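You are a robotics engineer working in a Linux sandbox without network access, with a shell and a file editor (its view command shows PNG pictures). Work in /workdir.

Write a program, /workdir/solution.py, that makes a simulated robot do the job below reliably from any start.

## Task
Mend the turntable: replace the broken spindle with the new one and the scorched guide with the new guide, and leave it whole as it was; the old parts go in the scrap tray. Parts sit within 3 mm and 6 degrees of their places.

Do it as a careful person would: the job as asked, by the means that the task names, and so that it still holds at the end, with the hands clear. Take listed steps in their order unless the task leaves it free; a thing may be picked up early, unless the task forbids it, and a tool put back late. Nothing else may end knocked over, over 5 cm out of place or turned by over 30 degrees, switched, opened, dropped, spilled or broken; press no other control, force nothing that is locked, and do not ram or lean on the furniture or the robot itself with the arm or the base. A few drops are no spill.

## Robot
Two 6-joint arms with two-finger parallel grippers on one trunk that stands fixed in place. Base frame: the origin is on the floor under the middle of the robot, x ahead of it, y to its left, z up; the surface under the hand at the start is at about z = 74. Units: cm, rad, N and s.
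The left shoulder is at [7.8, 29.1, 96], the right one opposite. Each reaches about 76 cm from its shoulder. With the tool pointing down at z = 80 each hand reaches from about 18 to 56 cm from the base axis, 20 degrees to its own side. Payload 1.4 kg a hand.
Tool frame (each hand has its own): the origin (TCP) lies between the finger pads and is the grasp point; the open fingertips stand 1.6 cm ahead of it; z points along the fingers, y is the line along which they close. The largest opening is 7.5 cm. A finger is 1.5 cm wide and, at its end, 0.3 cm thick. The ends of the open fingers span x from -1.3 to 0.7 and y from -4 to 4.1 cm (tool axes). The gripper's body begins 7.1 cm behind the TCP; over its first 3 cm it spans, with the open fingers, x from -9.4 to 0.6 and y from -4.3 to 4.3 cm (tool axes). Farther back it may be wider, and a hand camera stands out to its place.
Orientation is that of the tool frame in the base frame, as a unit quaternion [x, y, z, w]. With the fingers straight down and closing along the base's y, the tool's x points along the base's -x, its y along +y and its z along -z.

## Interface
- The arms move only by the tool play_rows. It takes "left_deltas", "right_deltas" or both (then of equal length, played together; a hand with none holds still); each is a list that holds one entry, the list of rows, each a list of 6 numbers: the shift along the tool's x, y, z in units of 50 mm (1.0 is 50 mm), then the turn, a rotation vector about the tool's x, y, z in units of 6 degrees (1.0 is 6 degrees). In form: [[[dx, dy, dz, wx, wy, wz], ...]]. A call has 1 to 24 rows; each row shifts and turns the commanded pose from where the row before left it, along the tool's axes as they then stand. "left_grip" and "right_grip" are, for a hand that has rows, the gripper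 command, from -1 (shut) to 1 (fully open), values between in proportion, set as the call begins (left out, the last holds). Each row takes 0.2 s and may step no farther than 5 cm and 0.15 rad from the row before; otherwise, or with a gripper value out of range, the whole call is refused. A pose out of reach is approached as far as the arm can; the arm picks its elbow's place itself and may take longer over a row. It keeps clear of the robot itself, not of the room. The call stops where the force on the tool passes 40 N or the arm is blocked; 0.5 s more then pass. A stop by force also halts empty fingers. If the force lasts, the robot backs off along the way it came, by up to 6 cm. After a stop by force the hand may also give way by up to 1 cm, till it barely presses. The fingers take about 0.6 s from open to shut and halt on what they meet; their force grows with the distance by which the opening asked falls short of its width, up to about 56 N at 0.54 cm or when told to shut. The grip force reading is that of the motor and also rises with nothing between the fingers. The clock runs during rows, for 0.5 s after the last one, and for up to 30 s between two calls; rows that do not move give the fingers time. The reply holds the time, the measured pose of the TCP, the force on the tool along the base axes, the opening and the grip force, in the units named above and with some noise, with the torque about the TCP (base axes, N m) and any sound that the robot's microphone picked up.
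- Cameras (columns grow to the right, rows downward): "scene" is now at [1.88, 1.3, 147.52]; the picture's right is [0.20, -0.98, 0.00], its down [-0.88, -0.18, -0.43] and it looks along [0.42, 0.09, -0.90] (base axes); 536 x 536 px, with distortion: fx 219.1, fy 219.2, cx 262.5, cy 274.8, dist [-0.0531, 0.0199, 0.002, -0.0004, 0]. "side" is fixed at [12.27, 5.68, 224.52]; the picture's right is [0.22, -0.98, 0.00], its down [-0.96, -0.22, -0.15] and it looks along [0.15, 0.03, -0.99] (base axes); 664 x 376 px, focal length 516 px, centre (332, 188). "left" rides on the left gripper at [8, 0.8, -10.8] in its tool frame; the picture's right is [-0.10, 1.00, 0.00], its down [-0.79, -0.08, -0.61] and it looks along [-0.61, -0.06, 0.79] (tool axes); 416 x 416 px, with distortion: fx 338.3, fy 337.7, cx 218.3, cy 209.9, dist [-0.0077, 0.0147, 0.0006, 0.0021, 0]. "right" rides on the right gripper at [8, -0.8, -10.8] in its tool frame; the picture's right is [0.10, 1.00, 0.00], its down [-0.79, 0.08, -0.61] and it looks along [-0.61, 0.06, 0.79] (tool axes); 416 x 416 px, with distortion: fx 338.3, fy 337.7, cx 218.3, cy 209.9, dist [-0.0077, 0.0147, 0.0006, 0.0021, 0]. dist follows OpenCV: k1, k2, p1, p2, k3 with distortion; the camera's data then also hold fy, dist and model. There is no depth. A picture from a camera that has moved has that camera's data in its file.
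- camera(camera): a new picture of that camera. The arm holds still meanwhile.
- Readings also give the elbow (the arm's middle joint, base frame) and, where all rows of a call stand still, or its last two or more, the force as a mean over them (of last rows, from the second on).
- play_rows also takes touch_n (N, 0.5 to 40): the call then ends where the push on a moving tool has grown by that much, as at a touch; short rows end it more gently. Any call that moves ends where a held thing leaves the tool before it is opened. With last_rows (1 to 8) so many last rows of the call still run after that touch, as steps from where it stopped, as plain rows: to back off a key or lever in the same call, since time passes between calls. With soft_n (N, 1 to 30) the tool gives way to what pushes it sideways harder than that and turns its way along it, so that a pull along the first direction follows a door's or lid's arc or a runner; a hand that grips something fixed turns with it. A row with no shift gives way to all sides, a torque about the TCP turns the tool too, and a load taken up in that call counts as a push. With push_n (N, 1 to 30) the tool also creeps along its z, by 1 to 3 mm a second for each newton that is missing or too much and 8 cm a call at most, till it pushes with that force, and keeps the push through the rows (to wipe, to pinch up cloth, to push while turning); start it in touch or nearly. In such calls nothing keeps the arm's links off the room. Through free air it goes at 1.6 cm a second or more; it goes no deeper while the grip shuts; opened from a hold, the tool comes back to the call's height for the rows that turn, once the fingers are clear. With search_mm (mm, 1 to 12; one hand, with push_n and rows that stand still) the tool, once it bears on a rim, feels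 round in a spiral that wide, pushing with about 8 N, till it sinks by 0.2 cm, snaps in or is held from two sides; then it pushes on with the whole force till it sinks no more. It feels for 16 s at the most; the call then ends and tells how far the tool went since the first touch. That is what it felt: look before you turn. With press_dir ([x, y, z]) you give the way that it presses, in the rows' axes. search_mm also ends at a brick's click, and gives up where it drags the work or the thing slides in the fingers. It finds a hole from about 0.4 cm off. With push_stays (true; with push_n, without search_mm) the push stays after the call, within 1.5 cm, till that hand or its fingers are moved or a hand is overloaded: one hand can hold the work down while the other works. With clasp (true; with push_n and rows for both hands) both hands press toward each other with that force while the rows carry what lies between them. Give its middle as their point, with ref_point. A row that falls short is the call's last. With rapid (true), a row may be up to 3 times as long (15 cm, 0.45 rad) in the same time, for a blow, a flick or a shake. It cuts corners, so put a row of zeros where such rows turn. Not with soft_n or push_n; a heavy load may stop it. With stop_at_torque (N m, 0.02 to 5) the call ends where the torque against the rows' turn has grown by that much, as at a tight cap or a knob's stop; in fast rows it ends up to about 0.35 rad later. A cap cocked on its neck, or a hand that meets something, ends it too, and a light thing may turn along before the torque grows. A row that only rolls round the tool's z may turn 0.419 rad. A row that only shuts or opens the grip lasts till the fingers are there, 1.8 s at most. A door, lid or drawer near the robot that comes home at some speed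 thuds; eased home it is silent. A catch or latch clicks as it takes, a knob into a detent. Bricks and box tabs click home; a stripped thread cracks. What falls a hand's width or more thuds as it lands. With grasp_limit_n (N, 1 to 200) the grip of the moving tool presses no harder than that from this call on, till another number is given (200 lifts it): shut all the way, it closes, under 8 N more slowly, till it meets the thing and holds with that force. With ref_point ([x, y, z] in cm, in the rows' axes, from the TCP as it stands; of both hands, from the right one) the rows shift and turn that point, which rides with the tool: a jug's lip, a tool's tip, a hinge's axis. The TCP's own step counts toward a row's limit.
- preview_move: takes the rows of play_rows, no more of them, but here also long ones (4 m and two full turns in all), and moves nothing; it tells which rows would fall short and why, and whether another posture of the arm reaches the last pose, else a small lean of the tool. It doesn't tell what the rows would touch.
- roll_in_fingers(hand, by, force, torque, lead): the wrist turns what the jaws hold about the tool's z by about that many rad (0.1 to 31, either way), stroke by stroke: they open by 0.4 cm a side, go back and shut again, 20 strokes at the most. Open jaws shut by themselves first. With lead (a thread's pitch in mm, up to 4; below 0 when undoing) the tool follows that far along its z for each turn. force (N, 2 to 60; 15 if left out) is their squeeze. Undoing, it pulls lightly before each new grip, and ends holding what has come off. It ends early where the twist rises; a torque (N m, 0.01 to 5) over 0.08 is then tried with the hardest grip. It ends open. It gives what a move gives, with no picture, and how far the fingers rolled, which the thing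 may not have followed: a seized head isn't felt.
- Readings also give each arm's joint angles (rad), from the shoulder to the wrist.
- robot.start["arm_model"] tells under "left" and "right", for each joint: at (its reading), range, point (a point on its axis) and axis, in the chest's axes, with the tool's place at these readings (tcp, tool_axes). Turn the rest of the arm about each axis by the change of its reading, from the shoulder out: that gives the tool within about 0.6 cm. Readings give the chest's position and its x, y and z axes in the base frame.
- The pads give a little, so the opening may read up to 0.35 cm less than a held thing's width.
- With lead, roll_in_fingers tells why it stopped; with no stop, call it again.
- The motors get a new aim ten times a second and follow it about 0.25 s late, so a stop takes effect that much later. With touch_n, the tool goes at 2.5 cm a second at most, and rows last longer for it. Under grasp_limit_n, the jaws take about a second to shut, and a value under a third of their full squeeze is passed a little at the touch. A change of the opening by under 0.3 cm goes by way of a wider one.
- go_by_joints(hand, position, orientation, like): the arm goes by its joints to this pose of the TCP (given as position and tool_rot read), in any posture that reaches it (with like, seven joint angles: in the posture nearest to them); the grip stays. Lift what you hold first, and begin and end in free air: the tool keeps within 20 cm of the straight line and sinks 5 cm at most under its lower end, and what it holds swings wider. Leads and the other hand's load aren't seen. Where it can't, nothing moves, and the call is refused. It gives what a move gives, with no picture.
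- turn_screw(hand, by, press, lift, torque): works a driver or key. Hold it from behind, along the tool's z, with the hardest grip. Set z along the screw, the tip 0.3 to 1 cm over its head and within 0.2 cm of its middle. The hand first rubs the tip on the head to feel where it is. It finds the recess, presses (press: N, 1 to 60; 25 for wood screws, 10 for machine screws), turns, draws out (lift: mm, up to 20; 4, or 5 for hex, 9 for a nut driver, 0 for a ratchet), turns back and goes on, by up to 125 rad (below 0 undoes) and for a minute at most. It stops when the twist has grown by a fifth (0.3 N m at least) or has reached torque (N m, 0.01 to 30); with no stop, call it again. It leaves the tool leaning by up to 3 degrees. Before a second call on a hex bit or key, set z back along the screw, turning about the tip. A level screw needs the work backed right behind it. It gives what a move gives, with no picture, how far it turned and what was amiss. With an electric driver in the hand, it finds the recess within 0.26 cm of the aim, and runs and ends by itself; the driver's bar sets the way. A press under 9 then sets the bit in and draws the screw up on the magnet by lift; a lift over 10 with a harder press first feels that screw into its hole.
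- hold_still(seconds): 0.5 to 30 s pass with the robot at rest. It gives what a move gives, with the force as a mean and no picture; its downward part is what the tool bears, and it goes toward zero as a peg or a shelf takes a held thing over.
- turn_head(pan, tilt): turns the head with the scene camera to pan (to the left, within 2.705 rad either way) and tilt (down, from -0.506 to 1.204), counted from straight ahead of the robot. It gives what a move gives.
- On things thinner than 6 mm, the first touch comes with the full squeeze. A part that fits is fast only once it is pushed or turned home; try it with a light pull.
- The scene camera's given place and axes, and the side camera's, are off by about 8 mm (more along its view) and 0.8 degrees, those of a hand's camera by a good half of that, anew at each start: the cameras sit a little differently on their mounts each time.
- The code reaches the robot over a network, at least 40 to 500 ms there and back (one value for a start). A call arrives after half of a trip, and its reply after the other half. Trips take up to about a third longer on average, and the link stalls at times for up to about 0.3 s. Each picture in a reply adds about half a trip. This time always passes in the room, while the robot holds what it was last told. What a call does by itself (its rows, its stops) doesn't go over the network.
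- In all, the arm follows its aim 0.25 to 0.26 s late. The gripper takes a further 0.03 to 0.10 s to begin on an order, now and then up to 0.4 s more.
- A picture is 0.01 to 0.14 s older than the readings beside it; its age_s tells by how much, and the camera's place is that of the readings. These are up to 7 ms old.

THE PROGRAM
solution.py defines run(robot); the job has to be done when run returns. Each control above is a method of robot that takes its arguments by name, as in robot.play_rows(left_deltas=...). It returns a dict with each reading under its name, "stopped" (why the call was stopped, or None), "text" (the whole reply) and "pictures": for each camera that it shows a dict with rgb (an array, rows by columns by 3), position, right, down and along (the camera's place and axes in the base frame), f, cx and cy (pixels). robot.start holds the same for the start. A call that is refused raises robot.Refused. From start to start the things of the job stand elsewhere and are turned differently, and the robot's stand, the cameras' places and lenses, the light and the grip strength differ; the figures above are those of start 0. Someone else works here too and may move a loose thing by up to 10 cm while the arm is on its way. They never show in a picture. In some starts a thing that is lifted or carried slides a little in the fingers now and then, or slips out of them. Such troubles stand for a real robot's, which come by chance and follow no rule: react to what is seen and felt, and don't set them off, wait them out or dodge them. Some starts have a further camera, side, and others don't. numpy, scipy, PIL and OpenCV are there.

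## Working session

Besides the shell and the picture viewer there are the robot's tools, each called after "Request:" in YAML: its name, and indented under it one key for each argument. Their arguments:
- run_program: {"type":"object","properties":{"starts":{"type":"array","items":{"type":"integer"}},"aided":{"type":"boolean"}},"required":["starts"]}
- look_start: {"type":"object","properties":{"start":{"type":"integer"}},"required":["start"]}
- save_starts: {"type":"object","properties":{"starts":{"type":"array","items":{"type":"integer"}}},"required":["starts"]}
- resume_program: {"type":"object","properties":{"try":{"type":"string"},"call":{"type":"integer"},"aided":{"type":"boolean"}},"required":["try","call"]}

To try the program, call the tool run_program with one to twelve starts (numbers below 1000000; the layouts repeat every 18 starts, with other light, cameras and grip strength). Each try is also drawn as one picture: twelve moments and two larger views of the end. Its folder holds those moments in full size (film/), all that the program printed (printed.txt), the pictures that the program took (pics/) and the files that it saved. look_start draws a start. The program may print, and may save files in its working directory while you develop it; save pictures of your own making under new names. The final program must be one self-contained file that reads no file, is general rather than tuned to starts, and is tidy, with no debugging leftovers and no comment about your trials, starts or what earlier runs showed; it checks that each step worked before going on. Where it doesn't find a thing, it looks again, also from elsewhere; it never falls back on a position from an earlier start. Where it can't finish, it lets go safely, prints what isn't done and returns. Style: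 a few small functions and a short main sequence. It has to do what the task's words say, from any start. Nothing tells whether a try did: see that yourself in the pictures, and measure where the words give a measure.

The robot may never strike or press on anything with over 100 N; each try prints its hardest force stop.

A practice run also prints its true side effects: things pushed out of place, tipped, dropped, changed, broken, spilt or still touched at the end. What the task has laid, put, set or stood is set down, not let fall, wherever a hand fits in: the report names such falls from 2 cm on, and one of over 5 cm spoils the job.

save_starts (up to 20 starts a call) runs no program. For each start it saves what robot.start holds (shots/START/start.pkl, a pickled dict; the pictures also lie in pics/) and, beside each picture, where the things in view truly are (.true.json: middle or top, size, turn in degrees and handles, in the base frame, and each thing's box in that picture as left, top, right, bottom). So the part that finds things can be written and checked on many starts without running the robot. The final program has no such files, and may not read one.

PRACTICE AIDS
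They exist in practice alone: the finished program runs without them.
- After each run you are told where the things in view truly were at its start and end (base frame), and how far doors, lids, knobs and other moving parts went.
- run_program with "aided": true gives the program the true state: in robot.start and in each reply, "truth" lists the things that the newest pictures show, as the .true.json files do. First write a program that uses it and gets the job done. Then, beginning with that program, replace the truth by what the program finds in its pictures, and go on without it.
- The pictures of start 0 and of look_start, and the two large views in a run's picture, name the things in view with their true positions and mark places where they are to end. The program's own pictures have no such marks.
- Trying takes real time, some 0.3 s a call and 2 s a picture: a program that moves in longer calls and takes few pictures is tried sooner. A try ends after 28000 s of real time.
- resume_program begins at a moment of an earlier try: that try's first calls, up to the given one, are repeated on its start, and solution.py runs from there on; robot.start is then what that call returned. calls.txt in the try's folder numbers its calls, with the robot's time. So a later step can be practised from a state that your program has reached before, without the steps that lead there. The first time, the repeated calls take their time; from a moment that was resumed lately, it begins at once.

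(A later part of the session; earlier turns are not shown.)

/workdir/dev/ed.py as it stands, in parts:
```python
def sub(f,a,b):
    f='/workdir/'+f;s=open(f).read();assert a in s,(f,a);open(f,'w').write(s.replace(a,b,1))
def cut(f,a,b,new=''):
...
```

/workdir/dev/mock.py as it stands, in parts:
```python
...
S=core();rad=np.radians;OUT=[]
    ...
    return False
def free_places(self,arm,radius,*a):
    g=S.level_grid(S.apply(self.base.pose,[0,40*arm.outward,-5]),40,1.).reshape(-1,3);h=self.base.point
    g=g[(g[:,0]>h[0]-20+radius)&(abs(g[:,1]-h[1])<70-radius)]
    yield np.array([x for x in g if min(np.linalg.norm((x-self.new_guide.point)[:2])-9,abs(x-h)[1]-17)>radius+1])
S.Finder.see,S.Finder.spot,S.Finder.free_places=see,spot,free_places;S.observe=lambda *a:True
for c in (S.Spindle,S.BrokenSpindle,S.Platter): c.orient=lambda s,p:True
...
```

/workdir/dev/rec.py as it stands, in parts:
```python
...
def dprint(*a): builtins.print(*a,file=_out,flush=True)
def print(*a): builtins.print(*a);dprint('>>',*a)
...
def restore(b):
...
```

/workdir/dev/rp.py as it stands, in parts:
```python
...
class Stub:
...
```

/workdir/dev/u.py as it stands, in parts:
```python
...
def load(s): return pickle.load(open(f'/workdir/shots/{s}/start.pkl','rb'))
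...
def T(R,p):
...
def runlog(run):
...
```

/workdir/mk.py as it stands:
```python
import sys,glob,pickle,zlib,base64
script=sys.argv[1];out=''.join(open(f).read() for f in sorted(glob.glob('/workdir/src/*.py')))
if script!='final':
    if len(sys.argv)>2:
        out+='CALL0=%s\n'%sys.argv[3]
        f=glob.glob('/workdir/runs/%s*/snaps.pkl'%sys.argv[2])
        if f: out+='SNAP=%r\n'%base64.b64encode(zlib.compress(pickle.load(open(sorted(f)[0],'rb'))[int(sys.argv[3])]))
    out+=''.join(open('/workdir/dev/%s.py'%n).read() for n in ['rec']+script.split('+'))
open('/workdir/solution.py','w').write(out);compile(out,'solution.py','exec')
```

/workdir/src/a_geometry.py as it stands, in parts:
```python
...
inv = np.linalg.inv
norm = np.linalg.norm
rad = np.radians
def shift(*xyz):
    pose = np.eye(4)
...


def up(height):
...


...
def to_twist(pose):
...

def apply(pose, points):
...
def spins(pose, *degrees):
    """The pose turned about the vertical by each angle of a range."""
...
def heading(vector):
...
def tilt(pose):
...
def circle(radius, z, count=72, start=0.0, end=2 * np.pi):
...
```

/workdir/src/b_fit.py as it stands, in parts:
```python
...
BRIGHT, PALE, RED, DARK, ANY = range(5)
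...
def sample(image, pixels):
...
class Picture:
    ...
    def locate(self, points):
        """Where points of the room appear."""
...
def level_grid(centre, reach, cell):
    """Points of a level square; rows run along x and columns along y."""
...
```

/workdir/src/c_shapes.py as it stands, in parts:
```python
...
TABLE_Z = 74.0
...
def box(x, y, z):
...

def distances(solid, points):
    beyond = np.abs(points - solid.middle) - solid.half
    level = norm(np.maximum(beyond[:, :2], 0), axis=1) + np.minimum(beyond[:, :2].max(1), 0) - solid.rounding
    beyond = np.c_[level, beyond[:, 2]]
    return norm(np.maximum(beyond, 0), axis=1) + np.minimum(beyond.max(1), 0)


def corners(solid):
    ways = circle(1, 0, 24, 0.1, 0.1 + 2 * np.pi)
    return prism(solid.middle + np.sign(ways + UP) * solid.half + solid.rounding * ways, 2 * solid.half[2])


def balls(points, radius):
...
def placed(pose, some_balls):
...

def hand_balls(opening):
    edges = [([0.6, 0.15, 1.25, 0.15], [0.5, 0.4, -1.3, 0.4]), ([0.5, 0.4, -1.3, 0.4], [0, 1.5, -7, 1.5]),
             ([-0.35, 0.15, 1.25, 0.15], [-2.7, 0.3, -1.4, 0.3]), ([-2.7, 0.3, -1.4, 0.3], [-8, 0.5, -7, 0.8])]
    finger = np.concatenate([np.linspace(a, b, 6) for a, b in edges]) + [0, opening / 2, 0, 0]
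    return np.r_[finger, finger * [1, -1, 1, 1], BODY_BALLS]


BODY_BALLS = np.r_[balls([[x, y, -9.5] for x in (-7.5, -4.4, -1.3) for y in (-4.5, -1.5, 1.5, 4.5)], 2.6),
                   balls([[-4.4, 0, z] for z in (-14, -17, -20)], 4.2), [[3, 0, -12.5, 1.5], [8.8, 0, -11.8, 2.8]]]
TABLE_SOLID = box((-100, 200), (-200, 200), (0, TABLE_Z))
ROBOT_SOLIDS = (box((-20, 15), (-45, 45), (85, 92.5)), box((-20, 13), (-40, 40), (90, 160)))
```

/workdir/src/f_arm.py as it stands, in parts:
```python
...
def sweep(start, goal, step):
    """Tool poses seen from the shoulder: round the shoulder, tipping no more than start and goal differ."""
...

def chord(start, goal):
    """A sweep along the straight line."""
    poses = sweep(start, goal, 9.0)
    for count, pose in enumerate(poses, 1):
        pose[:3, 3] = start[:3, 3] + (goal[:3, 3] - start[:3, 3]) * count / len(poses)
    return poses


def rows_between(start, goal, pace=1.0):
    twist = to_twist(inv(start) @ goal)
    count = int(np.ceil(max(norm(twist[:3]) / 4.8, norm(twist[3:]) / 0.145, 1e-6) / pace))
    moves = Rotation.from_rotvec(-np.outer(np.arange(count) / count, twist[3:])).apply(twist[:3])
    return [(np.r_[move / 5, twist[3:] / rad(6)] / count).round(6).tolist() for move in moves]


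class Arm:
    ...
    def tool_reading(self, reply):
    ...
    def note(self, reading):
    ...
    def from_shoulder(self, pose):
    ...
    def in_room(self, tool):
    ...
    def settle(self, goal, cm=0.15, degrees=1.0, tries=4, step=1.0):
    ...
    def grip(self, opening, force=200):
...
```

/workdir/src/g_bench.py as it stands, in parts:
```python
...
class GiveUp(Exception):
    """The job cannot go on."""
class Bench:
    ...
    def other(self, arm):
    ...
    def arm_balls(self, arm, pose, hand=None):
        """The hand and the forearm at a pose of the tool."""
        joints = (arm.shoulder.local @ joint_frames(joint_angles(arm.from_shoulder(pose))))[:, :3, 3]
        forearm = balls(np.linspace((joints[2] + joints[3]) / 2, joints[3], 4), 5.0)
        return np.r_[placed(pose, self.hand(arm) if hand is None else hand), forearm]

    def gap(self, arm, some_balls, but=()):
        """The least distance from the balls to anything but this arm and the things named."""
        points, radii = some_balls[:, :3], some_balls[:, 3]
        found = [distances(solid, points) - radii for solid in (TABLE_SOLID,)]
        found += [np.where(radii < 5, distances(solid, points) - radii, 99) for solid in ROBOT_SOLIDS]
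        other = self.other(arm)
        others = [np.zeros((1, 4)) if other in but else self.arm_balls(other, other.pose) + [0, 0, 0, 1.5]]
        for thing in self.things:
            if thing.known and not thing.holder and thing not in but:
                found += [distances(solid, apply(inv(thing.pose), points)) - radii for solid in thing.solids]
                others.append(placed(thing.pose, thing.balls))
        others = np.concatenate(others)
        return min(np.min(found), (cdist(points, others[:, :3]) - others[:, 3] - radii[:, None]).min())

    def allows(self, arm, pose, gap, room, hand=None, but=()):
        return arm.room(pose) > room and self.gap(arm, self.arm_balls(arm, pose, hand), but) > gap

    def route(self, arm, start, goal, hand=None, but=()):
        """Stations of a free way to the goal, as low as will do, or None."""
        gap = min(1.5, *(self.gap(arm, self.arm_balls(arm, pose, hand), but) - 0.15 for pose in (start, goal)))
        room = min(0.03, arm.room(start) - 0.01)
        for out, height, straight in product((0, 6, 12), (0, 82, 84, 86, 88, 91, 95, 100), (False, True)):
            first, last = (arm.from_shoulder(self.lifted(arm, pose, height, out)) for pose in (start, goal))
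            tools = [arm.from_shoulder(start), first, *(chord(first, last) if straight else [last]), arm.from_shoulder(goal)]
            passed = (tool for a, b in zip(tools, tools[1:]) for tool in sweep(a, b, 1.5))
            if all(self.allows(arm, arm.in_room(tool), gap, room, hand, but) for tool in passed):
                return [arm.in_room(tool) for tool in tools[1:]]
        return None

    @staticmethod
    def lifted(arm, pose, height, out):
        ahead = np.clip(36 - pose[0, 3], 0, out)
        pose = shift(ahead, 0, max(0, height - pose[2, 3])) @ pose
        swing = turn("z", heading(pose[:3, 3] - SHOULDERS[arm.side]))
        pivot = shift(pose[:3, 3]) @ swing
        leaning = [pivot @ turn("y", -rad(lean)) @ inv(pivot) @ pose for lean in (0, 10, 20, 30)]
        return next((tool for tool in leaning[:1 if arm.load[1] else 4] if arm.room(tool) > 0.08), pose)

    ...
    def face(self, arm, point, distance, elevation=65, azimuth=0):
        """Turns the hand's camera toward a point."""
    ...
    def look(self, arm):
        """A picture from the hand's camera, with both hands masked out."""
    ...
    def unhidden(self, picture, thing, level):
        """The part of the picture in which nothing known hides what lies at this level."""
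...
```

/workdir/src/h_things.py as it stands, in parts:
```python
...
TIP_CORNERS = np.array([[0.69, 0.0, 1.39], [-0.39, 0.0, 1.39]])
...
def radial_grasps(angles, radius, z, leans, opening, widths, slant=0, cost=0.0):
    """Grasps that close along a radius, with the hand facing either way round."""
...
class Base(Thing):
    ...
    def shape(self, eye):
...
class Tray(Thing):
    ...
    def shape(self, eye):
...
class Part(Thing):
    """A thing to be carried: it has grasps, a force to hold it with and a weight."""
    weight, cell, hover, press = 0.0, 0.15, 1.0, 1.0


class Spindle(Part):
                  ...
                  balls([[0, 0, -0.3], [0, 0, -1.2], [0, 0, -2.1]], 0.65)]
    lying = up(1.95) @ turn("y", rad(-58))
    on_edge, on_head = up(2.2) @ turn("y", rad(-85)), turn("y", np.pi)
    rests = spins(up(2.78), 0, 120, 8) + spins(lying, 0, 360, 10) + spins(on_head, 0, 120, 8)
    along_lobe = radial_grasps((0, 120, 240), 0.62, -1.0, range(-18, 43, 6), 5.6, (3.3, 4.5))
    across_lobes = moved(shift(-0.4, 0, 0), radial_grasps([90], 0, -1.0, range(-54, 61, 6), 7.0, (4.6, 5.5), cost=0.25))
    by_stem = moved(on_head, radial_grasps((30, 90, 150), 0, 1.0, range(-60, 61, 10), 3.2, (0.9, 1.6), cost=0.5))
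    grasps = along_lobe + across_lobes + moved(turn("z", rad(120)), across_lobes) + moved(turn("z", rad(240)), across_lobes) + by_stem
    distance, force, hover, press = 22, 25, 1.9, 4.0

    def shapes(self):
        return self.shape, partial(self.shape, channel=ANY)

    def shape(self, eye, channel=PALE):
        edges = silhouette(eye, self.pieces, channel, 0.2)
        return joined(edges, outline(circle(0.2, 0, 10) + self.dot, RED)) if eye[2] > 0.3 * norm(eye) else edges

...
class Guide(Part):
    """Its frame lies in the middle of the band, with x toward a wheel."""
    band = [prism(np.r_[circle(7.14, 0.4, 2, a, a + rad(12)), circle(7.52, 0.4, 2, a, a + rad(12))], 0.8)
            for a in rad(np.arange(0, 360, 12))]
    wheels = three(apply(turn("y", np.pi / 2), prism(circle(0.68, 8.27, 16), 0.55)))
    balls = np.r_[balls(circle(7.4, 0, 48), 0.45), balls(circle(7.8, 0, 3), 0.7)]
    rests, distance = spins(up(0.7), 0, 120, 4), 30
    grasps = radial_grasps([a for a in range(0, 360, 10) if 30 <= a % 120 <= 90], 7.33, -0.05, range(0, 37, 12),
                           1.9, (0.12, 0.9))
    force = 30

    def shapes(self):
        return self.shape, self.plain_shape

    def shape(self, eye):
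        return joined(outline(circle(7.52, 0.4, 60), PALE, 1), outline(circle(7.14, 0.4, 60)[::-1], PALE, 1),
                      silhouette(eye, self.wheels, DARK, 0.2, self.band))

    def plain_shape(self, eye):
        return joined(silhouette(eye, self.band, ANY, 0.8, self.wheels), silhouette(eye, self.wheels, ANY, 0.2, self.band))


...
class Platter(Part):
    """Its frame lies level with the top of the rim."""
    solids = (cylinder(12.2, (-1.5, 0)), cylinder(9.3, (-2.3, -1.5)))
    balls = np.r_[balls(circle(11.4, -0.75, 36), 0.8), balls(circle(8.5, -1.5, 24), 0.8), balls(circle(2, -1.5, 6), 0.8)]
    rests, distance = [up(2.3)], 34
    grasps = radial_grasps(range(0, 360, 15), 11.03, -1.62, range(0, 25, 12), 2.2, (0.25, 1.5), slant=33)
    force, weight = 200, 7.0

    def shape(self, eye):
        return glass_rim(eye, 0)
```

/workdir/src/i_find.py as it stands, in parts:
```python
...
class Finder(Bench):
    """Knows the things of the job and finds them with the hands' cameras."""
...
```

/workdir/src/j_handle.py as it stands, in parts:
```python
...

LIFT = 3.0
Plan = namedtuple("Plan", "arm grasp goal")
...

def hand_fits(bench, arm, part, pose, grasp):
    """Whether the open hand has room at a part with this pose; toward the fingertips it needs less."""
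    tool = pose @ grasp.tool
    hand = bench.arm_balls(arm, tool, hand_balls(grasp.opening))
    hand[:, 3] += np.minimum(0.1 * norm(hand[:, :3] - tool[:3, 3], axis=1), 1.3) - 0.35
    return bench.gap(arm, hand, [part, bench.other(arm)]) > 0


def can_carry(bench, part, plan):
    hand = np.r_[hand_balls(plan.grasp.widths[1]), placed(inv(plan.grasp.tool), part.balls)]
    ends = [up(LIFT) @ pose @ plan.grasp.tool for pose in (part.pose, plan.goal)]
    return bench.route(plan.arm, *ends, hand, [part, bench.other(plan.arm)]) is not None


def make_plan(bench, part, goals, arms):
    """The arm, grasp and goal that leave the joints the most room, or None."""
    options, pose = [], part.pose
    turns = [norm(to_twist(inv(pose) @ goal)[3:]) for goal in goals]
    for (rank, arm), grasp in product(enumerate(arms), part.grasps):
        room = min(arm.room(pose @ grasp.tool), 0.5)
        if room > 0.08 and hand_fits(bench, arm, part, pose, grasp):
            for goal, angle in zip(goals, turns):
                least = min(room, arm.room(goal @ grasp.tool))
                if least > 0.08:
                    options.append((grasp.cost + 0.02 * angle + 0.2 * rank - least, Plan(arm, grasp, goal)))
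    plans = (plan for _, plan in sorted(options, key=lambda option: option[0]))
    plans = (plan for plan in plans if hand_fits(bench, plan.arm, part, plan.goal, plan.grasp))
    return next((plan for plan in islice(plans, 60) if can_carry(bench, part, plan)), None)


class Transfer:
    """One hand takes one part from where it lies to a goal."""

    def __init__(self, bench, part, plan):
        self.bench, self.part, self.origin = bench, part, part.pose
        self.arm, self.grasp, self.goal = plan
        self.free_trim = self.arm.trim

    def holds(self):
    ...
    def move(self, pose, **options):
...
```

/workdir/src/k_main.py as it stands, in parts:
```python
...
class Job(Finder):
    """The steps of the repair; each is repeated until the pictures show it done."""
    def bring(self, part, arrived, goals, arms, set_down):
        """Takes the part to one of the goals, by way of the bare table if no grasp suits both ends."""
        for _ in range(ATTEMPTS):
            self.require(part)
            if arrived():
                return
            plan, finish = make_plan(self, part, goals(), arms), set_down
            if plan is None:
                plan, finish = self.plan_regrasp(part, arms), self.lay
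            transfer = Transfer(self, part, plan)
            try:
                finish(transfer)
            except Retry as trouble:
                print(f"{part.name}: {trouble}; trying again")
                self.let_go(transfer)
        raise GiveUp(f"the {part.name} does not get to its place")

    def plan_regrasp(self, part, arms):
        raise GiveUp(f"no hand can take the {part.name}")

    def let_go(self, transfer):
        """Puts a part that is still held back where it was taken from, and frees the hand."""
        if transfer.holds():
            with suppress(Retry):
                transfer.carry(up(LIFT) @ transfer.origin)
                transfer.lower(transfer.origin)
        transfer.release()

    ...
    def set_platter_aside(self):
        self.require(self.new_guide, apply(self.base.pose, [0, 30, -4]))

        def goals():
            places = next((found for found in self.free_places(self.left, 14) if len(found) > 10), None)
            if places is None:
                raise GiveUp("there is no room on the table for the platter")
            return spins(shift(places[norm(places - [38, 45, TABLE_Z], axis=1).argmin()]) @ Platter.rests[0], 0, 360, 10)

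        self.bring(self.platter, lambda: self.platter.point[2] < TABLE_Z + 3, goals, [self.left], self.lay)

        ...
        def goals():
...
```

```bash
cd /workdir/dev; cat > /tmp/e.py <<'E'
from ed import *
cut('src/c_shapes.py','def distances','def corners','''def distances(solids, points):
    """From each point to the nearest of the solids."""
    middles, halves, roundings = map(np.array, zip(*solids))
    x, y, z = (np.abs(points[:, None] - middles) - halves).transpose(2, 0, 1)
    level = np.hypot(np.maximum(x, 0), np.maximum(y, 0)) + np.minimum(np.maximum(x, y), 0) - roundings
    return (np.hypot(np.maximum(level, 0), np.maximum(z, 0)) + np.minimum(np.maximum(level, z), 0)).min(1)


''')
cut('src/g_bench.py','        points, radii = some_balls','    def allows','''        points, radii, other = some_balls[:, :3], some_balls[:, 3], self.other(arm)
        found = [points[:, 2] - TABLE_Z, np.where(radii < FOREARM_RADIUS, distances(ROBOT_SOLIDS, points), np.inf)]
        others = [] if other in but else [self.arm_balls(other, other.pose) + [0, 0, 0, 1.5]]
        for thing in self.things:
            if thing.known and not thing.holder and thing not in but:
                if thing.solids:
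                    found.append(distances(thing.solids, apply(inv(thing.pose), points)))
                else:
                    others.append(placed(thing.pose, thing.balls))
        found += [(cdist(points, group[:, :3]) - group[:, 3]).min(1) for group in others]
        return (np.min(found, 0) - radii).min()

''')
sub('src/g_bench.py','joints[3], 4), 5.0)','joints[3], 4), FOREARM_RADIUS)')
sub('src/c_shapes.py','TABLE_SOLID = box((-100, 200), (-200, 200), (0, TABLE_Z))','FOREARM_RADIUS = 5.0')
cut('src/c_shapes.py','def hand_balls','BODY_BALLS =','''def hand_balls(opening):
    finger = FINGER_BALLS + [0, opening / 2, 0, 0]
    return np.r_[finger, finger * [1, -1, 1, 1], BODY_BALLS]


FINGER_BALLS = np.linspace([[0.6, 0.15, 1.25, 0.15], [0.5, 0.4, -1.3, 0.4], [-0.35, 0.15, 1.25, 0.15], [-2.7, 0.3, -1.4, 0.3]],
                           [[0.5, 0.4, -1.3, 0.4], [0, 1.5, -7, 1.5], [-2.7, 0.3, -1.4, 0.3], [-8, 0.5, -7, 0.8]], 6).reshape(-1, 4)
''')
cut('src/f_arm.py','def chord','def rows_between','''def chord(start, goal, bow):
    """A sweep along the straight line, bowed ahead by so much."""
    poses = sweep(start, goal, 9.0)
    for share, pose in zip(np.linspace(0, 1, len(poses) + 1)[1:], poses):
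        pose[:3, 3] = start[:3, 3] + share * (goal[:3, 3] - start[:3, 3]) + [bow * np.sin(np.pi * share), 0, 0]
    return poses


''')
cut('src/g_bench.py','        for out, height, straight in','    @staticmethod','''        lowest = min(start[2, 3], goal[2, 3])
        heights = [lowest] + [height for height in (82, 84, 86, 88, 91, 95, 100) if height > lowest]
        for out, height, bow in product((0, 6, 12), heights, (None, 0, -5)):
            first, last = (arm.from_shoulder(self.lifted(arm, pose, height, out)) for pose in (start, goal))
            middle = [last] if bow is None else chord(first, last, bow)
            tools = [arm.from_shoulder(start), first, *middle, arm.from_shoulder(goal)]
            passed = [tool for a, b in zip(tools, tools[1:]) for tool in sweep(a, b, 1.5)]
            if all(self.allows(arm, arm.in_room(tool), gap, room, hand, but) for tool in passed[3::6] + passed):
                return [arm.in_room(tool) for tool in tools[1:]]
        return None

''')
cut('src/i_find.py','    def free_places',None,'''    def free_place(self, arm, middle, radius, wish):
        """Looks round the middle for the place nearest to the wish that has so much bare table about it."""
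        grid = level_grid(np.r_[middle[:2], TABLE_Z], 36, 1.0)
        bare, wood = np.zeros(grid.shape[:2], np.uint8), None
        for x, y in ((0, 0), (-8, 12), (10, 12), (16, -4), (-10, -4), (2, 20)):
            if self.face(arm, middle + [x, y * arm.outward, 0], 48, 60):
                picture = self.look(arm)
                pixels = picture.locate(grid)
                seen = sample(self.unhidden(picture, None, TABLE_Z), pixels) > 0.99
                red, green, blue = cv2.split(np.log(sample(picture.channels[ANY], pixels) + 0.05))
                tint = np.dstack([red - blue, red - green, green / 3])
                wood = np.median(tint[seen & (norm(grid - middle, axis=2) < 15)], 0) if wood is None else wood
                bare[seen & (norm(tint - wood, axis=2) < 0.2)] = 1
                places = grid[cv2.distanceTransform(np.pad(bare, 1), cv2.DIST_L2, 5)[1:-1, 1:-1] > radius]
                if len(places) > 10:
                    return places[norm(places[:, :2] - wish[:2], axis=1).argmin()]
        raise GiveUp("there is no room on the table")
''')
cut('src/j_handle.py','def hand_fits','class Transfer','''def hand_fits(bench, arm, part, pose, grasp):
    """Whether the open hand has room at a part with this pose; toward the fingertips it needs less."""
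    tool = pose @ grasp.tool
    hand = bench.arm_balls(arm, tool, hand_balls(grasp.opening))
    hand[:, 3] += np.minimum(0.1 * norm(hand[:, :3] - tool[:3, 3], axis=1), 1.3) - 0.35
    return bench.gap(arm, hand, [part, bench.other(arm)]) > 0


def can_carry(bench, part, plan):
    hand = np.r_[hand_balls(plan.grasp.widths[1]), placed(inv(plan.grasp.tool), part.balls)]
    ends = [up(LIFT) @ pose @ plan.grasp.tool for pose in (part.pose, plan.goal)]
    return bench.route(plan.arm, *ends, hand, [part, bench.other(plan.arm)]) is not None


def ways_to_hold(bench, part, pose, goals, arms):
    """Arms and grasps that suit both the pose and a goal, those that leave the joints most room first."""
    options = []
    turns = [norm(to_twist(inv(pose) @ goal)[3:]) for goal in goals]
    for (rank, arm), grasp in product(enumerate(arms), part.grasps):
        room = min(arm.room(pose @ grasp.tool), 0.5)
        if room > LEAST_ROOM and hand_fits(bench, arm, part, pose, grasp):
            for goal, angle in zip(goals, turns):
                least = min(room, arm.room(goal @ grasp.tool))
                if least > LEAST_ROOM:
                    options.append((grasp.cost + 0.02 * angle + 0.2 * rank - least, Plan(arm, grasp, goal)))
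    plans = (plan for _, plan in sorted(options, key=lambda option: option[0]))
    return (plan for plan in plans if hand_fits(bench, plan.arm, part, plan.goal, plan.grasp))


def make_plan(bench, part, goals, arms):
    plans = islice(ways_to_hold(bench, part, part.pose, goals, arms), 30)
    return next((plan for plan in plans if can_carry(bench, part, plan)), None)


''')
sub('src/j_handle.py','LIFT = 3.0','LIFT, LEAST_ROOM = 3.0, 0.12')
cut('src/k_main.py','    def plan_regrasp','    def let_go','''    def plan_regrasp(self, part, goals, arms):
        """A plan that stands the part on the table so that it can be taken on, or at least tips it over."""
        wish = apply(self.base.pose, [-12, 34 * arms[0].outward, -5])
        place = shift(self.free_place(arms[0], wish, part.radius + 2, wish))
        stands = spins(place @ part.rests[0], 0, 360, 15)
        choices = [[pose for pose in stands if any(ways_to_hold(self, part, pose, goals, arms))]]
        if tilt(part.pose) > rad(20):
            choices += [stands, spins(place @ part.on_edge, 0, 360, 15)]
        plan = next(filter(None, (make_plan(self, part, poses, arms) for poses in choices)), None)
        if plan is None:
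            raise GiveUp(f"no hand can take the {part.name}")
        return plan

''')
sub('src/k_main.py','''            plan, finish = make_plan(self, part, goals(), arms), set_down
            if plan is None:
                plan, finish = self.plan_regrasp(part, arms), self.lay''','''            poses = goals()
            plan, finish = make_plan(self, part, poses, arms), set_down
            if plan is None:
                plan, finish = self.plan_regrasp(part, poses, arms), self.lay''')
cut('src/k_main.py','            places = next(','        self.bring(self.platter','''            place = self.free_place(self.left, apply(self.base.pose, [0, 48, -5]), Platter.radius + 1.8, [38, 45])
            return spins(shift(place) @ Platter.rests[0], 0, 360, 10)

''')
sub('src/h_things.py','distance, force, hover, press = 22,','radius, distance, force, hover, press = 2.7, 22,')
sub('src/h_things.py','    force = 30','    radius, force = 8.3, 30')
sub('src/h_things.py','    force, weight = 200','    radius, force, weight = 12.2, 200')
sub('src/h_things.py','weight, cell, hover, press = 0.0, 0.15, 1.0, 1.0','weight, cell, hover, press, on_edge = 0.0, 0.15, 1.0, 1.0, up(2.3)')
cut('dev/mock.py','def free_places','S.Finder.see','''def free_place(self,arm,middle,radius,wish):
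    g=S.level_grid(np.r_[middle[:2],74],36,1.).reshape(-1,3);h=self.base.point
    g=g[(g[:,0]>h[0]-20+radius)&(abs(g[:,1]-h[1])<70-radius)]
    return next(x for x in sorted(g,key=lambda x:np.linalg.norm(x[:2]-wish[:2])) if self.gap(arm,S.balls(np.concatenate([S.circle(r,1,36) for r in np.linspace(0,radius,6)])+x,0),[self.other(arm)])>.9)
''')
sub('dev/mock.py','S.Finder.free_places=see,spot,free_places','S.Finder.free_place=see,spot,free_place')
E
cp /tmp/e.py e.py; python e.py; time python mock.py 1 3 6 10 16 17 18
```

```text
1 13s calls 111 pics 55 rows 1346 | gp:l o2 0.59/35 0.90/35 | bs:r o6 0.54/24 1.10/24 | ns:r o6 0.37/24 0.34/24 | sg:r o2 0.55/12 1.03/12 | ng:l o2 0.93/12 0.91/12 | gp:l o2 0.90/35 0.59/35
3 12s calls 110 pics 55 rows 1295 | gp:l o2 0.55/35 0.76/35 | bs:r o6 0.62/18 1.09/18 | ns:r o6 0.63/18 0.62/18 | sg:r o2 0.59/12 1.04/12 | ng:l o2 0.52/12 0.56/12 | gp:l o2 0.76/35 0.55/35
6 12s calls 112 pics 55 rows 1347 | gp:l o2 0.69/35 0.59/35 | bs:r o6 0.71/12 0.92/12 | ns:r o6 0.46/0 0.47/0 | sg:r o2 0.58/12 1.03/12 | ng:l o2 0.99/12 0.76/12 | gp:l o2 0.59/35 0.69/35
10 10s calls 48 pics 28 rows 613 | gp:l o2 0.91/35 0.53/35 | bs:r o6 0.62/42 0.85/42 | GIVEUP no hand can take the new spindle
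16 13s calls 114 pics 55 rows 1384 | gp:l o2 0.59/35 0.83/35 | bs:r o6 0.54/24 1.10/24 | ns:l o6 0.64/24 0.94/24 | sg:r o2 0.55/12 1.03/12 | ng:l o2 1.06/12 0.91/12 | gp:l o2 0.83/35 0.59/35
17 44s calls 116 pics 55 rows 1401 | gp:l o2 0.58/35 0.81/35 | bs:r o6 0.50/30 1.14/30 | ns:l o6 0.69/12 0.87/12 | sg:r o2 0.52/24 1.06/24 | ng:l o2 1.04/12 0.97/12 | gp:l o2 0.81/35 0.58/35
18 12s calls 111 pics 55 rows 1297 | gp:l o2 0.61/35 0.71/35 | bs:r o6 0.58/18 1.11/18 | ns:r o7 0.55/24 0.41/24 | sg:r o2 0.60/12 0.96/12 | ng:l o2 0.93/12 0.99/12 | gp:l o2 0.71/35 0.61/35
real	1m8.519s
user	1m53.290s
sys	0m1.037s
```

```bash
cd /workdir; python mk.py z0; grep -h "new spindle" runs/023_start10/dbg.txt; python - <<'E'
import pickle,numpy as np
s=pickle.load(open('/workdir/runs/023_start10/snaps.pkl','rb'));d=pickle.loads(s[max(s)]);print(d['new spindle']['anchor'].round(2))
E
```

```text
[[ -0.11   0.54  -0.84  29.61]
 [ -0.9   -0.41  -0.15 -14.31]
 [ -0.42   0.73   0.53  75.95]
 [  0.     0.     0.     1.  ]]grep: runs/023_start10/dbg.txt: No such file or directory
```

Request:
run_program:
  starts: [4,8]
  aided: true

```text
start 4: the program crashed; ended at 104 s after 46 calls; force stops 0; side effects: tt platter is still touched; picture: runs/027_start4/film.png
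truly, at the start (base frame, cm): new guide middle [52.1, 22.5, 74.7], turned -71.0 degrees; glass platter middle [48.0, -7.0, 81.1], turned -90.0 degrees; new spindle middle [31.6, -26.2, 75.4], turned -121.0 degrees; scrap top [54.5, -39.0, 74.4], turned -90.0 degrees; drilled block middle [36.5, -32.0, 74.8], turned -90.0 degrees; third new guide wheel middle [44.2, 24.1, 74.7], turned to -0.0 degrees (shut 0.0, open 360.0); scrap tray middle [54.5, -39.0, 75.5], turned -90.0 degrees; first new guide wheel middle [54.6, 14.9, 74.7], turned to -0.0 degrees (shut 0.0, open 360.0)
truly, at the end (base frame, cm): new guide middle [52.1, 22.5, 74.7], turned -71.0 degrees; glass platter middle [44.7, 47.4, 77.1], turned -89.0 degrees; new spindle middle [31.6, -26.2, 75.4], turned -121.0 degrees; broken spindle middle [48.3, -7.0, 79.1], turned -79.0 degrees; scorched guide middle [45.4, -0.8, 79.9], turned -26.0 degrees; scrap top [54.5, -39.0, 74.4], turned -90.0 degrees; drilled block middle [36.5, -32.0, 74.8], turned -90.0 degrees; scrap tray middle [54.5, -39.0, 75.5], turned -90.0 degrees; third scorched guide wheel middle [38.8, -5.2, 80.0], turned to 111.2 degrees (shut 0.0, open 360.0)
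truly, parts that move: third new guide wheel turns from 0 (shut) to 360 (open) degrees: -0 at the start, -0 to -0 on the way, -0 at the end; first new guide wheel turns from 0 (shut) to 360 (open) degrees: -0 at the start, -0 to -0 on the way, -0 at the end; second new guide wheel turns from 0 (shut) to 360 (open) degrees: -0 at the start, -0 to -0 on the way, -0 at the end; second scorched guide wheel turns from 0 (shut) to 360 (open) degrees: -16.2 at the start, -24.8 to -16.2 on the way, -24.8 at the end; third scorched guide wheel turns from 0 (shut) to 360 (open) degrees: 111.2 at the start, 111.2 to 111.2 on the way, 111.2 at the end
                                  ~~~~~~~~^^
  File "solution.py", line 1349, in set_platter_aside
    self.bring(self.platter, lambda: self.platter.point[2] < TABLE_Z + 3, goals, [self.left], self.lay)
    ~~~~~~~~~~^^^^^^^^^^^^^^^^^^^^^^^^^^^^^^^^^^^^^^^^^^^^^^^^^^^^^^^^^^^^^^^^^^^^^^^^^^^^^^^^^^^^^^^^^
  File "solution.py", line 1294, in bring
    finish(transfer)
    ~~~~~~^^^^^^^^^^
  File "solution.py", line 1326, in lay
    transfer.watch(transfer.arm)
    ~~~~~~~~~~~~~~^^^^^^^^^^^^^^
  File "solution.py", line 1235, in watch
    if self.bench.see(picture, self.part):
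       ~~~~~~~~~~~~~~^^^^^^^^^^^^^^^^^^^^
  File "solution.py", line 1041, in see
    return thing.known and any(observe(picture, thing, shape, free) for shape in thing.shapes())
                           ~~~^^^^^^^^^^^^^^^^^^^^^^^^^^^^^^^^^^^^^^^^^^^^^^^^^^^^^^^^^^^^^^^^^^
  File "solution.py", line 1041, in <genexpr>
    return thing.known and any(observe(picture, thing, shape, free) for shape in thing.shapes())
                               ~~~~~~~^^^^^^^^^^^^^^^^^^^^^^^^^^^^^
  File "solution.py", line 1459, in observe
    ok=_observe(picture,thing,shape,free);fit,(sl,prior,ch,post)=DBG['m'];E=shape(inv(fit.pose)[:3,3]);usual=shape==getattr(thing,'shape',shape)
  File "solution.py", line 558, in observe
    fit, (slopes, prior, change, posterior) = measure(picture, thing, shape, free)
                                              ~~~~~~~^^^^^^^^^^^^^^^^^^^^^^^^^^^^^
  File "solution.py", line 1457, in measure
    out=_measure(*a);DBG['m']=out;return out
  File "solution.py", line 552, in measure
    fit = fit_outline(picture, expected, prior, shape, free)
  File "solution.py", line 264, in fit_outline
    distance, seen, found = match_edges(picture, edges, pixels, normals, reach, free, clear)
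                            ~~~~~~~~~~~^^^^^^^^^^^^^^^^^^^^^^^^^^^^^^^^^^^^^^^^^^^^^^^^^^^^^
  File "solution.py", line 246, in match_edges
    peaks = (here > before) & (here >= after) & (here > clear) & (sample(free, places)[:, 1:-1] > 0.5)
                                                                  ~~~~~~^^^^^^^^^^^^^^
  File "solution.py", line 128, in sample
    return cv2.remap(image, pixels, None, cv2.INTER_LINEAR, borderMode=cv2.BORDER_REPLICATE)
           ~~~~~~~~~^^^^^^^^^^^^^^^^^^^^^^^^^^^^^^^^^^^^^^^^^^^^^^^^^^^^^^^^^^^^^^^^^^^^^^^^
cv2.error: OpenCV(4.12.0) /io/opencv/modules/imgproc/src/imgwarp.cpp:1703: error: (-215:Assertion failed) !_map1.empty() in function 'remap'

start 8: the program crashed; ended at 454 s after 204 calls; force stops 0; side effects: none; picture: runs/027_start8/film.png
truly, at the start (base frame, cm): new guide middle [44.6, 26.1, 74.7], turned -39.0 degrees; glass platter middle [38.0, -7.0, 81.1], turned -90.0 degrees; new spindle middle [25.4, -26.6, 75.4], turned -170.0 degrees; scrap top [44.5, -39.0, 74.4], turned -90.0 degrees; drilled block middle [26.5, -32.0, 74.8], turned -90.0 degrees; third new guide wheel middle [37.2, 23.2, 74.7], turned to -0.0 degrees (shut 0.0, open 360.0); scrap tray middle [44.5, -39.0, 75.5], turned -90.0 degrees
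truly, at the end (base frame, cm): new guide middle [44.6, 26.1, 74.7], turned -39.0 degrees; glass platter middle [40.0, -10.5, 80.9], turned -88.0 degrees; new spindle middle [25.4, -26.6, 75.4], turned -170.0 degrees; scorched guide middle [37.7, -7.0, 79.2], turned -25.0 degrees; scrap top [44.5, -39.0, 74.4], turned -90.0 degrees; second scorched guide wheel middle [37.0, 1.0, 79.2], turned to -52.8 degrees (shut 0.0, open 360.0); drilled block middle [26.5, -32.0, 74.8], turned -90.0 degrees; scrap tray middle [44.5, -39.0, 75.5], turned -90.0 degrees; leaflet middle [70.1, -1.4, 87.3], turned -92.0 degrees
truly, parts that move: third new guide wheel turns from 0 (shut) to 360 (open) degrees: -0 at the start, -0 to -0 on the way, -0 at the end; first new guide wheel turns from 0 (shut) to 360 (open) degrees: 0 at the start, 0 to 0 on the way, 0 at the end; second new guide wheel turns from 0 (shut) to 360 (open) degrees: -0 at the start, -0 to -0 on the way, -0 at the end; second scorched guide wheel turns from 0 (shut) to 360 (open) degrees: 12.6 at the start, -54.1 to 12.6 on the way, -52.8 at the end
glass platter: it is not between the fingers; trying again
glass platter: the hand is blocked; trying again
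glass platter: the hand is blocked; trying again
glass platter: the hand is blocked; trying again
glass platter: the hand is blocked; trying again
glass platter: the hand is blocked; trying again
glass platter: the hand is blocked; trying again
glass platter: the hand is blocked; trying again
Traceback (most recent call last):
  File "solution.py", line 1451, in run
    try: main(r)
         ~~~~^^^
  File "solution.py", line 1475, in main
    b.stage=i;dprint('=====',steps[i].__name__,len(r.log)-1);steps[i]()
                                                             ~~~~~~~~^^
  File "solution.py", line 1349, in set_platter_aside
    self.bring(self.platter, lambda: self.platter.point[2] < TABLE_Z + 3, goals, [self.left], self.lay)
    ~~~~~~~~~~^^^^^^^^^^^^^^^^^^^^^^^^^^^^^^^^^^^^^^^^^^^^^^^^^^^^^^^^^^^^^^^^^^^^^^^^^^^^^^^^^^^^^^^^^
  File "solution.py", line 1298, in bring
    raise GiveUp(f"the {part.name} does not get to its place")
<run_path>.GiveUp: the glass platter does not get to its place
```

```bash
cd /workdir; tail -n 14 runs/027_start4/dbg.txt; echo; awk '/=====/{n++} n>1' runs/027_start8/dbg.txt | sed -n 6,30p
```

```text
   pic 28 r glass platter OK 1.00/61 chi 1 [47.7  -7.29 82.3 ] yaw 0.5 tilt 0.1 TRUE [48.0, -7.0, 81.1] -90.0 0
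#29 t62 l to [36.2 37.2 99.3] err [ 0.08  0.06 -0.03] [ 0.  -0.2  0.3] trim 4 Fz -2.2 w 7.49   
#31 t65 l to [30.1 45.7 99.3] err [ 0.01  0.04 -0.13] [ 0.1 -0.2 -0.3] trim 6 Fz -3.0 w 7.49   
#33 t70 r to [ 32. -42.  97.] err [-0.09 -0.05 -0.11] [-0.2  0.2  0.3] trim 2 Fz -0.8 w 7.49   
#35 t76 l to [39.5  4.4 85.6] err [ 0.16 -0.01  0.16] [0.1 0.1 0. ] trim 2 Fz -1.1 w 2.23   
   pic 36 l glass platter NO 1.00/14 chi 1 [47.7  -7.29 82.3 ] yaw 0.5 tilt 0.1 TRUE [48.0, -7.0, 81.1] -90.0 0
#37 t79 l to [40.8  3.5 83.4] err [-0.    0.01 -0.  ] [-0.1  0.1  0.1] trim 2 Fz 0.2 w 2.23   
   pic 38 l glass platter NO 1.00/13 chi 1 [47.7  -7.29 82.3 ] yaw 0.5 tilt 0.1 TRUE [48.0, -7.0, 81.1] -90.0 0
#39 t81 l to [41.6  2.9 82. ] err [ 0.08 -0.08  0.09] [-0.1 -0.3 -0. ] trim 3 Fz -1.6 w 2.23   
#41 t92 l to [41.8  2.5 85.3] err [-0.54 -0.05  0.56] [-1.   2.6  0.7] trim 27 Fz -4.5 w 1.01   
   pic 42 l glass platter NO 1.00/2 chi 1 [47.63 -7.64 86.08] yaw 1.5 tilt 2.8 TRUE [48.0, -7.4, 82.5] -89.0 13
   pic 42 l glass platter NO 0.40/2 chi 0 [47.63 -7.64 86.08] yaw 1.5 tilt 2.8 TRUE [48.0, -7.4, 82.5] -89.0 13
   pic 42 l glass platter NO 0.88/7 chi 1 [47.63 -7.64 86.08] yaw 1.5 tilt 2.8 TRUE [48.0, -7.4, 82.5] -89.0 13
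#45 t104 l to [37.  57.1 79. ] err [0.83 0.27 0.45] [ 0.5 -3.  -0.5] trim 38 Fz -4.8 w 1.01   

   pic 29 r glass platter OK 1.00/94 chi 1 [37.98 -7.59 82.3 ] yaw -1.3 tilt 0.2 TRUE [38.0, -7.0, 81.1] -90.0 0
#30 t71 l to [28.3 36.3 99.3] err [0.09 0.14 0.16] [ 0.1 -0.5  0.3] trim 3 Fz 0.6 w 7.5   
#32 t74 l to [25.4 42.5 99.3] err [-0.05 -0.13  0.06] [-0.1  0.  -0.3] trim 2 Fz -1.3 w 7.5   
#34 t77 l to [ 31.4  42.4 102.5] err [-0.05  0.23  0.09] [ 0.2 -0.2  0.4] trim 2 Fz 1.6 w 7.5   
#36 t82 r to [ 32. -42.  97.] err [-0.15 -0.21 -0.06] [-0.2  0.1  0.1] trim 3 Fz -0.7 w 7.5   
#38 t88 l to [30.2  4.4 85.7] err [-0.34  0.07 -0.14] [ 0.   0.4 -0.2] trim 3 Fz -0.9 w 2.17   
   pic 39 l glass platter NO 1.00/12 chi 2 [37.98 -7.59 82.3 ] yaw -1.3 tilt 0.2 TRUE [38.0, -7.0, 81.1] -90.0 0
#40 t90 l to [31.4  3.4 83.5] err [-0.08  0.   -0.02] [0.1 0.1 0.1] trim 3 Fz -0.9 w 2.17   
   pic 41 l glass platter NO 1.00/14 chi 2 [37.98 -7.59 82.3 ] yaw -1.3 tilt 0.2 TRUE [38.0, -7.0, 81.1] -90.0 0
#42 t93 l to [32.2  2.7 82. ] err [-0.08 -0.04 -0.07] [ 0.1  0.1 -0.1] trim 3 Fz 0.3 w 2.17   
#44 t103 l to [32.4  2.4 85.2] err [-0.48 -0.18  0.5 ] [-0.9  2.4  0.1] trim 28 Fz -4.3 w 1.0   
   pic 45 l glass platter NO 1.00/2 chi 1 [37.84 -8.06 86.03] yaw -0.9 tilt 2.7 TRUE [37.9, -7.7, 82.4] -90.0 13
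   pic 45 l glass platter NO 0.00/0 chi 0 [37.84 -8.06 86.03] yaw -0.9 tilt 2.7 TRUE [37.9, -7.7, 82.4] -90.0 13
   pic 45 l glass platter NO 0.50/4 chi 1 [37.84 -8.06 86.03] yaw -0.9 tilt 2.7 TRUE [37.9, -7.7, 82.4] -90.0 13
#47 t108 l to [31.9 57.7 78.9] err [  1.46 -48.37   8.95] [-6.3 -2.7 -2.4] trim 28 Fz 0.4 w 0.0  STOP stopped in row 10 (left hand): the held thing left the tool; the commanded pose is now the measured one 
>> glass platter: it is not between the fingers; trying again
#48 t110 l to [33.3  9.3 87.9] err [-0.89  1.45 -2.44] [4.8 3.9 1.9] trim 3 Fz 2.4 w 0.0 0  
#50 t117 l to [31.7 10.9 93.5] err [-1.06  0.94 -2.76] [5.4 4.9 1. ] trim 29 Fz 0.0 w 2.21   
#52 t124 l to [ 36.8   5.3 104.1] err [ 0.56 -0.28 -2.92] [2.1 4.  2. ] trim 51 Fz 0.7 w 2.21   
   pic 53 l glass platter NO 0.31/18 chi 6 [38.87 -1.04 89.64] yaw -2.4 tilt 6.8 TRUE [39.8, -5.8, 81.4] -93.0 6
   pic 53 l glass platter OK 1.00/97 chi 5 [39.8  -6.36 82.54] yaw -0.0 tilt 5.3 TRUE [39.8, -5.8, 81.4] -93.0 6
#55 t132 l to [28.4 36.3 99.3] err [-0.39 -0.2   0.92] [5.  0.1 0.4] trim 46 Fz -0.1 w 2.21   
#57 t136 l to [25.4 42.5 99.3] err [-0.72  0.58  1.13] [5.5 1.3 0.5] trim 72 Fz -0.7 w 2.21   
#59 t139 l to [ 31.4  42.4 102.5] err [-0.49  1.    0.31] [4.  1.2 0.2] trim 80 Fz -2.4 w 2.21   
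#62 t146 l to [32.1  5.5 86.5] err [-0.91  1.85 -2.59] [ 1.9  3.9 -0.3] trim 61 Fz -0.4 w 2.21   
```

```bash
cd /workdir/dev; python - <<'E'
from u import *
for run,ids in (('027_start4',(39,40,41)),('027_start8',(42,43,44)),('025_start18',range(40,110))):
    L=runlog(run)
    for i in ids:
        if i>=len(L): break
        n,k,o=L[i]
        if n=='play_rows' and (run<'026' and k.get('left_grip')==-1 or run>'026'): print(run,i,k.get('grasp_limit_n'),o.get('left_grip_width'),o.get('left_gripper_force'),o.get('left_position'),len(k['left_deltas'][0]),o['t'])
E
```

```text
027_start4 39 None 2.23 0.0 [42.35, 2.11, 82.32] 8 81.2
027_start4 40 200 1.4 53.1 [42.58, 1.98, 82.59] 2 87.1
027_start4 41 None 1.01 53.0 [42.14, 1.71, 86.39] 19 91.7
027_start8 42 None 2.17 0.1 [32.28, 2.65, 81.97] 7 93.1
027_start8 43 200 1.4 55.1 [32.63, 2.43, 82.27] 2 98.9
027_start8 44 None 1.0 54.9 [32.26, 2.04, 86.01] 19 103.4
025_start18 49 8 0.47 9.5 [35.37, 20.07, 82.2] 2 102.0
025_start18 51 200 0.39 56.2 [35.32, 20.11, 82.15] 2 103.0
025_start18 64 8 0.74 7.0 [35.79, 19.77, 81.78] 2 123.3
025_start18 66 200 0.47 55.5 [35.76, 19.77, 81.73] 2 124.3
025_start18 77 8 0.74 20.9 [35.72, 19.68, 81.63] 2 139.1
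025_start18 79 200 0.74 20.8 [35.72, 19.67, 81.63] 2 140.2
025_start18 89 8 1.05 21.9 [35.85, 19.41, 81.51] 2 155.8
025_start18 91 200 0.97 55.8 [35.86, 19.39, 81.52] 2 156.9
025_start18 103 8 0.86 22.4 [35.71, 19.66, 81.48] 2 173.1
025_start18 105 200 0.86 22.1 [35.71, 19.66, 81.47] 2 174.2
```

```bash
cd /workdir/dev; cat > t.py <<'E'
from rp import *
import base64,zlib
def state(run,i):
    L=runlog(run);r=Stub(L);b=S.Finder(r);sn=pickle.load(open(f'/workdir/runs/{run}/snaps.pkl','rb'));j=max(k for k in sn if k<i)
    S.SNAP=base64.b64encode(zlib.compress(sn[j]));S.restore(b);P=b.platter.pose
    for m in range(j+1,i+1):
        n,k,o=L[m]
        if n=='play_rows':
            a=b.left;a.note(a.tool_reading(o));w=o['left_grip_width'];T=inv(P)@a.pose
            f=lambda p:'(%.2f %.2f)'%(np.hypot(*p[:2]),p[2])
            print(run,m,'w',w,'F',o['left_gripper_force'],'slant %.1f'%np.degrees(np.arcsin(abs(T[2,1]))),[f(min(S.apply(T,S.TIP_CORNERS+[0,s*w/2,0]),key=lambda p:p[2])) for s in (1,-1)],'ang %.0f'%np.degrees(S.heading(T[:3,3])),o['left_contact_force'])
for run,i in (('027_start4',40),('027_start8',43),('024_start18',42),('024_start4',41),*[('025_start18',i) for i in (51,66,79,91,105)]): state(run,i)
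print(runlog('027_start4')[40][2]['text'][:200])
E
python t.py
```

```text
027_start4 39 w 2.23 F 0.0 slant 33.2 ['(11.85 -2.14)', '(9.99 -0.92)'] ang 120 [-2.0, 1.1, -1.6]
027_start4 40 w 1.4 F 53.1 slant 34.0 ['(11.20 -1.64)', '(10.05 -0.86)'] ang 121 [-0.9, 2.6, 0.3]
027_start8 42 w 2.17 F 0.1 slant 32.8 ['(11.96 -2.28)', '(10.14 -1.10)'] ang 121 [-1.4, -1.5, 0.3]
027_start8 43 w 1.4 F 55.1 slant 34.0 ['(11.24 -1.77)', '(10.08 -0.99)'] ang 121 [-2.2, 2.8, 2.3]
024_start18 41 w 3.2 F 0.0 slant 36.9 ['(12.48 -2.26)', '(9.92 -0.33)'] ang 106 [-2.0, 0.0, -0.4]
024_start18 42 w 0.43 F 56.1 slant 35.6 ['(11.59 -1.67)', '(11.24 -1.41)'] ang 106 [0.0, 0.1, -0.3]
024_start4 40 w 3.24 F 0.0 slant 37.1 ['(12.37 -2.17)', '(9.79 -0.21)'] ang 120 [-0.5, 0.7, -0.6]
024_start4 41 w 0.72 F 52.6 slant 35.7 ['(11.86 -1.75)', '(11.28 -1.33)'] ang 121 [0.4, -0.6, 0.1]
025_start18 48 w 3.2 F 0.1 slant 27.3 ['(12.58 -1.82)', '(9.74 -0.35)'] ang 104 [-0.1, 0.5, 2.6]
025_start18 49 w 0.47 F 9.5 slant 26.9 ['(11.29 -1.30)', '(10.87 -1.09)'] ang 105 [0.4, 0.8, 4.0]
025_start18 51 w 0.39 F 56.2 slant 26.7 ['(11.31 -1.33)', '(10.96 -1.16)'] ang 105 [-0.3, 0.2, 2.9]
025_start18 63 w 3.2 F 0.0 slant 26.9 ['(12.36 -2.46)', '(9.51 -1.01)'] ang 105 [-0.2, 1.7, 2.7]
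025_start18 64 w 0.74 F 7.0 slant 27.7 ['(10.98 -1.81)', '(10.32 -1.46)'] ang 104 [-0.4, 0.7, 3.2]
025_start18 66 w 0.47 F 55.5 slant 27.4 ['(10.86 -1.79)', '(10.44 -1.58)'] ang 104 [0.1, 0.3, 3.0]
025_start18 76 w 3.16 F 0.1 slant 32.9 ['(12.31 -2.60)', '(9.65 -0.89)'] ang 105 [-2.1, 1.6, 2.5]
025_start18 77 w 0.74 F 20.9 slant 33.6 ['(11.02 -1.93)', '(10.41 -1.52)'] ang 105 [-1.4, 0.7, 3.2]
025_start18 79 w 0.74 F 20.8 slant 33.6 ['(11.01 -1.92)', '(10.39 -1.51)'] ang 105 [-1.7, 0.9, 2.6]
025_start18 88 w 3.24 F 0.0 slant 33.2 ['(11.98 -2.85)', '(9.27 -1.07)'] ang 105 [0.0, 1.9, 2.5]
025_start18 89 w 1.05 F 21.9 slant 34.0 ['(10.81 -2.14)', '(9.94 -1.55)'] ang 105 [-0.3, 0.7, 3.2]
025_start18 91 w 0.97 F 55.8 slant 34.1 ['(10.74 -2.10)', '(9.94 -1.56)'] ang 105 [-2.0, 1.6, 3.3]
025_start18 102 w 3.2 F 0.0 slant 39.1 ['(12.05 -2.72)', '(9.57 -0.70)'] ang 105 [-0.3, 1.3, 2.9]
025_start18 103 w 0.86 F 22.4 slant 39.5 ['(10.99 -2.08)', '(10.32 -1.53)'] ang 105 [0.6, -0.3, 2.7]
025_start18 105 w 0.86 F 22.1 slant 39.5 ['(10.99 -2.09)', '(10.32 -1.54)'] ang 105 [-0.2, -0.1, 2.8]
t: 87.1
left_position: [42.58, 1.98, 82.59]
left_tool_rot: [-0.241, 0.916, -0.244, 0.208]
left_contact_force: [-0.9, 2.6, 0.3]
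left_mean force: [-1.4, 2.41, 0.82]
left_ft_torque: [-0.41, -0.17, -0.01]
```

```bash
cd /workdir; cat > dev/y7.py <<'E'
def main(r):
    b=Job(r);restore(b);L,R=b.left,b.right;P=b.platter
    L.grip(0)
    for ang,rr,z in ((120,14,-3.3),(120,8.5,-2),(120,10,-2),(120,10.6,-2),(105,10,-2),(105,10.6,-2),(112,10,-2),(130,10,-2)):
        tool=max(radial_grasps([ang],rr,z,[12],0,0,0),key=lambda g:L.room(P.pose@g.tool)).tool
        L.move(up(5)@P.pose@tool);L.settle(up(2.5)@P.pose@tool,.15)
        L.move(P.pose@tool,step=.3,press=0);p=min(apply(inv(P.pose)@L.pose,TIP_CORNERS),key=lambda p:p[2])
        dprint('==',ang,rr,'%.2f %.2f'%(norm(p[:2]),p[2]),r.last['left_contact_force']);L.move(up(5)@P.pose@tool)
E
python mk.py y7 027_start4 34
```

```text
(no output)
```

Request:
resume_program:
  try: "027_start4"
  call: 34
  aided: true

```text
start 4: the program ran to its end; ended at 176 s after 45 calls; force stops 0; side effects: none; picture: runs/028_start4/film.png
truly, at the start (base frame, cm): new guide middle [52.1, 22.5, 74.7], turned -71.0 degrees; glass platter middle [48.0, -7.0, 81.1], turned -90.0 degrees; new spindle middle [31.6, -26.2, 75.4], turned -121.0 degrees; scrap top [54.5, -39.0, 74.4], turned -90.0 degrees; drilled block middle [36.5, -32.0, 74.8], turned -90.0 degrees; third new guide wheel middle [44.2, 24.1, 74.7], turned to -0.0 degrees (shut 0.0, open 360.0); scrap tray middle [54.5, -39.0, 75.5], turned -90.0 degrees; first new guide wheel middle [54.6, 14.9, 74.7], turned to -0.0 degrees (shut 0.0, open 360.0)
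truly, at the end (base frame, cm): new guide middle [52.1, 22.5, 74.7], turned -71.0 degrees; glass platter middle [48.1, -7.1, 81.1], turned -90.0 degrees; new spindle middle [31.6, -26.2, 75.4], turned -121.0 degrees; scrap top [54.5, -39.0, 74.4], turned -90.0 degrees; drilled block middle [36.5, -32.0, 74.8], turned -90.0 degrees; scrap tray middle [54.5, -39.0, 75.5], turned -90.0 degrees; leaflet middle [81.6, 0.1, 87.3], turned -84.0 degrees
truly, parts that move: third new guide wheel turns from 0 (shut) to 360 (open) degrees: -0 at the start, -0 to -0 on the way, -0 at the end; first new guide wheel turns from 0 (shut) to 360 (open) degrees: -0 at the start, -0 to -0 on the way, -0 at the end
```

```bash
cd /workdir; grep == runs/028_start4/dbg.txt
```

```text
== 120 14 14.04 -2.99 [-1.4, -0.4, 4.5]
== 120 8.5 8.38 -1.39 [1.3, -1.5, 6.9]
== 120 10 9.98 -1.43 [0.4, -0.7, 5.6]
== 120 10.6 10.63 -1.41 [-0.6, -0.4, 5.2]
== 105 10 9.92 -1.39 [1.0, -1.4, 5.8]
== 105 10.6 10.49 -1.41 [2.5, -1.1, 6.3]
== 112 10 9.98 -1.37 [0.0, -0.5, 3.9]
== 130 10 10.01 -1.46 [0.9, -0.6, 5.5]
```

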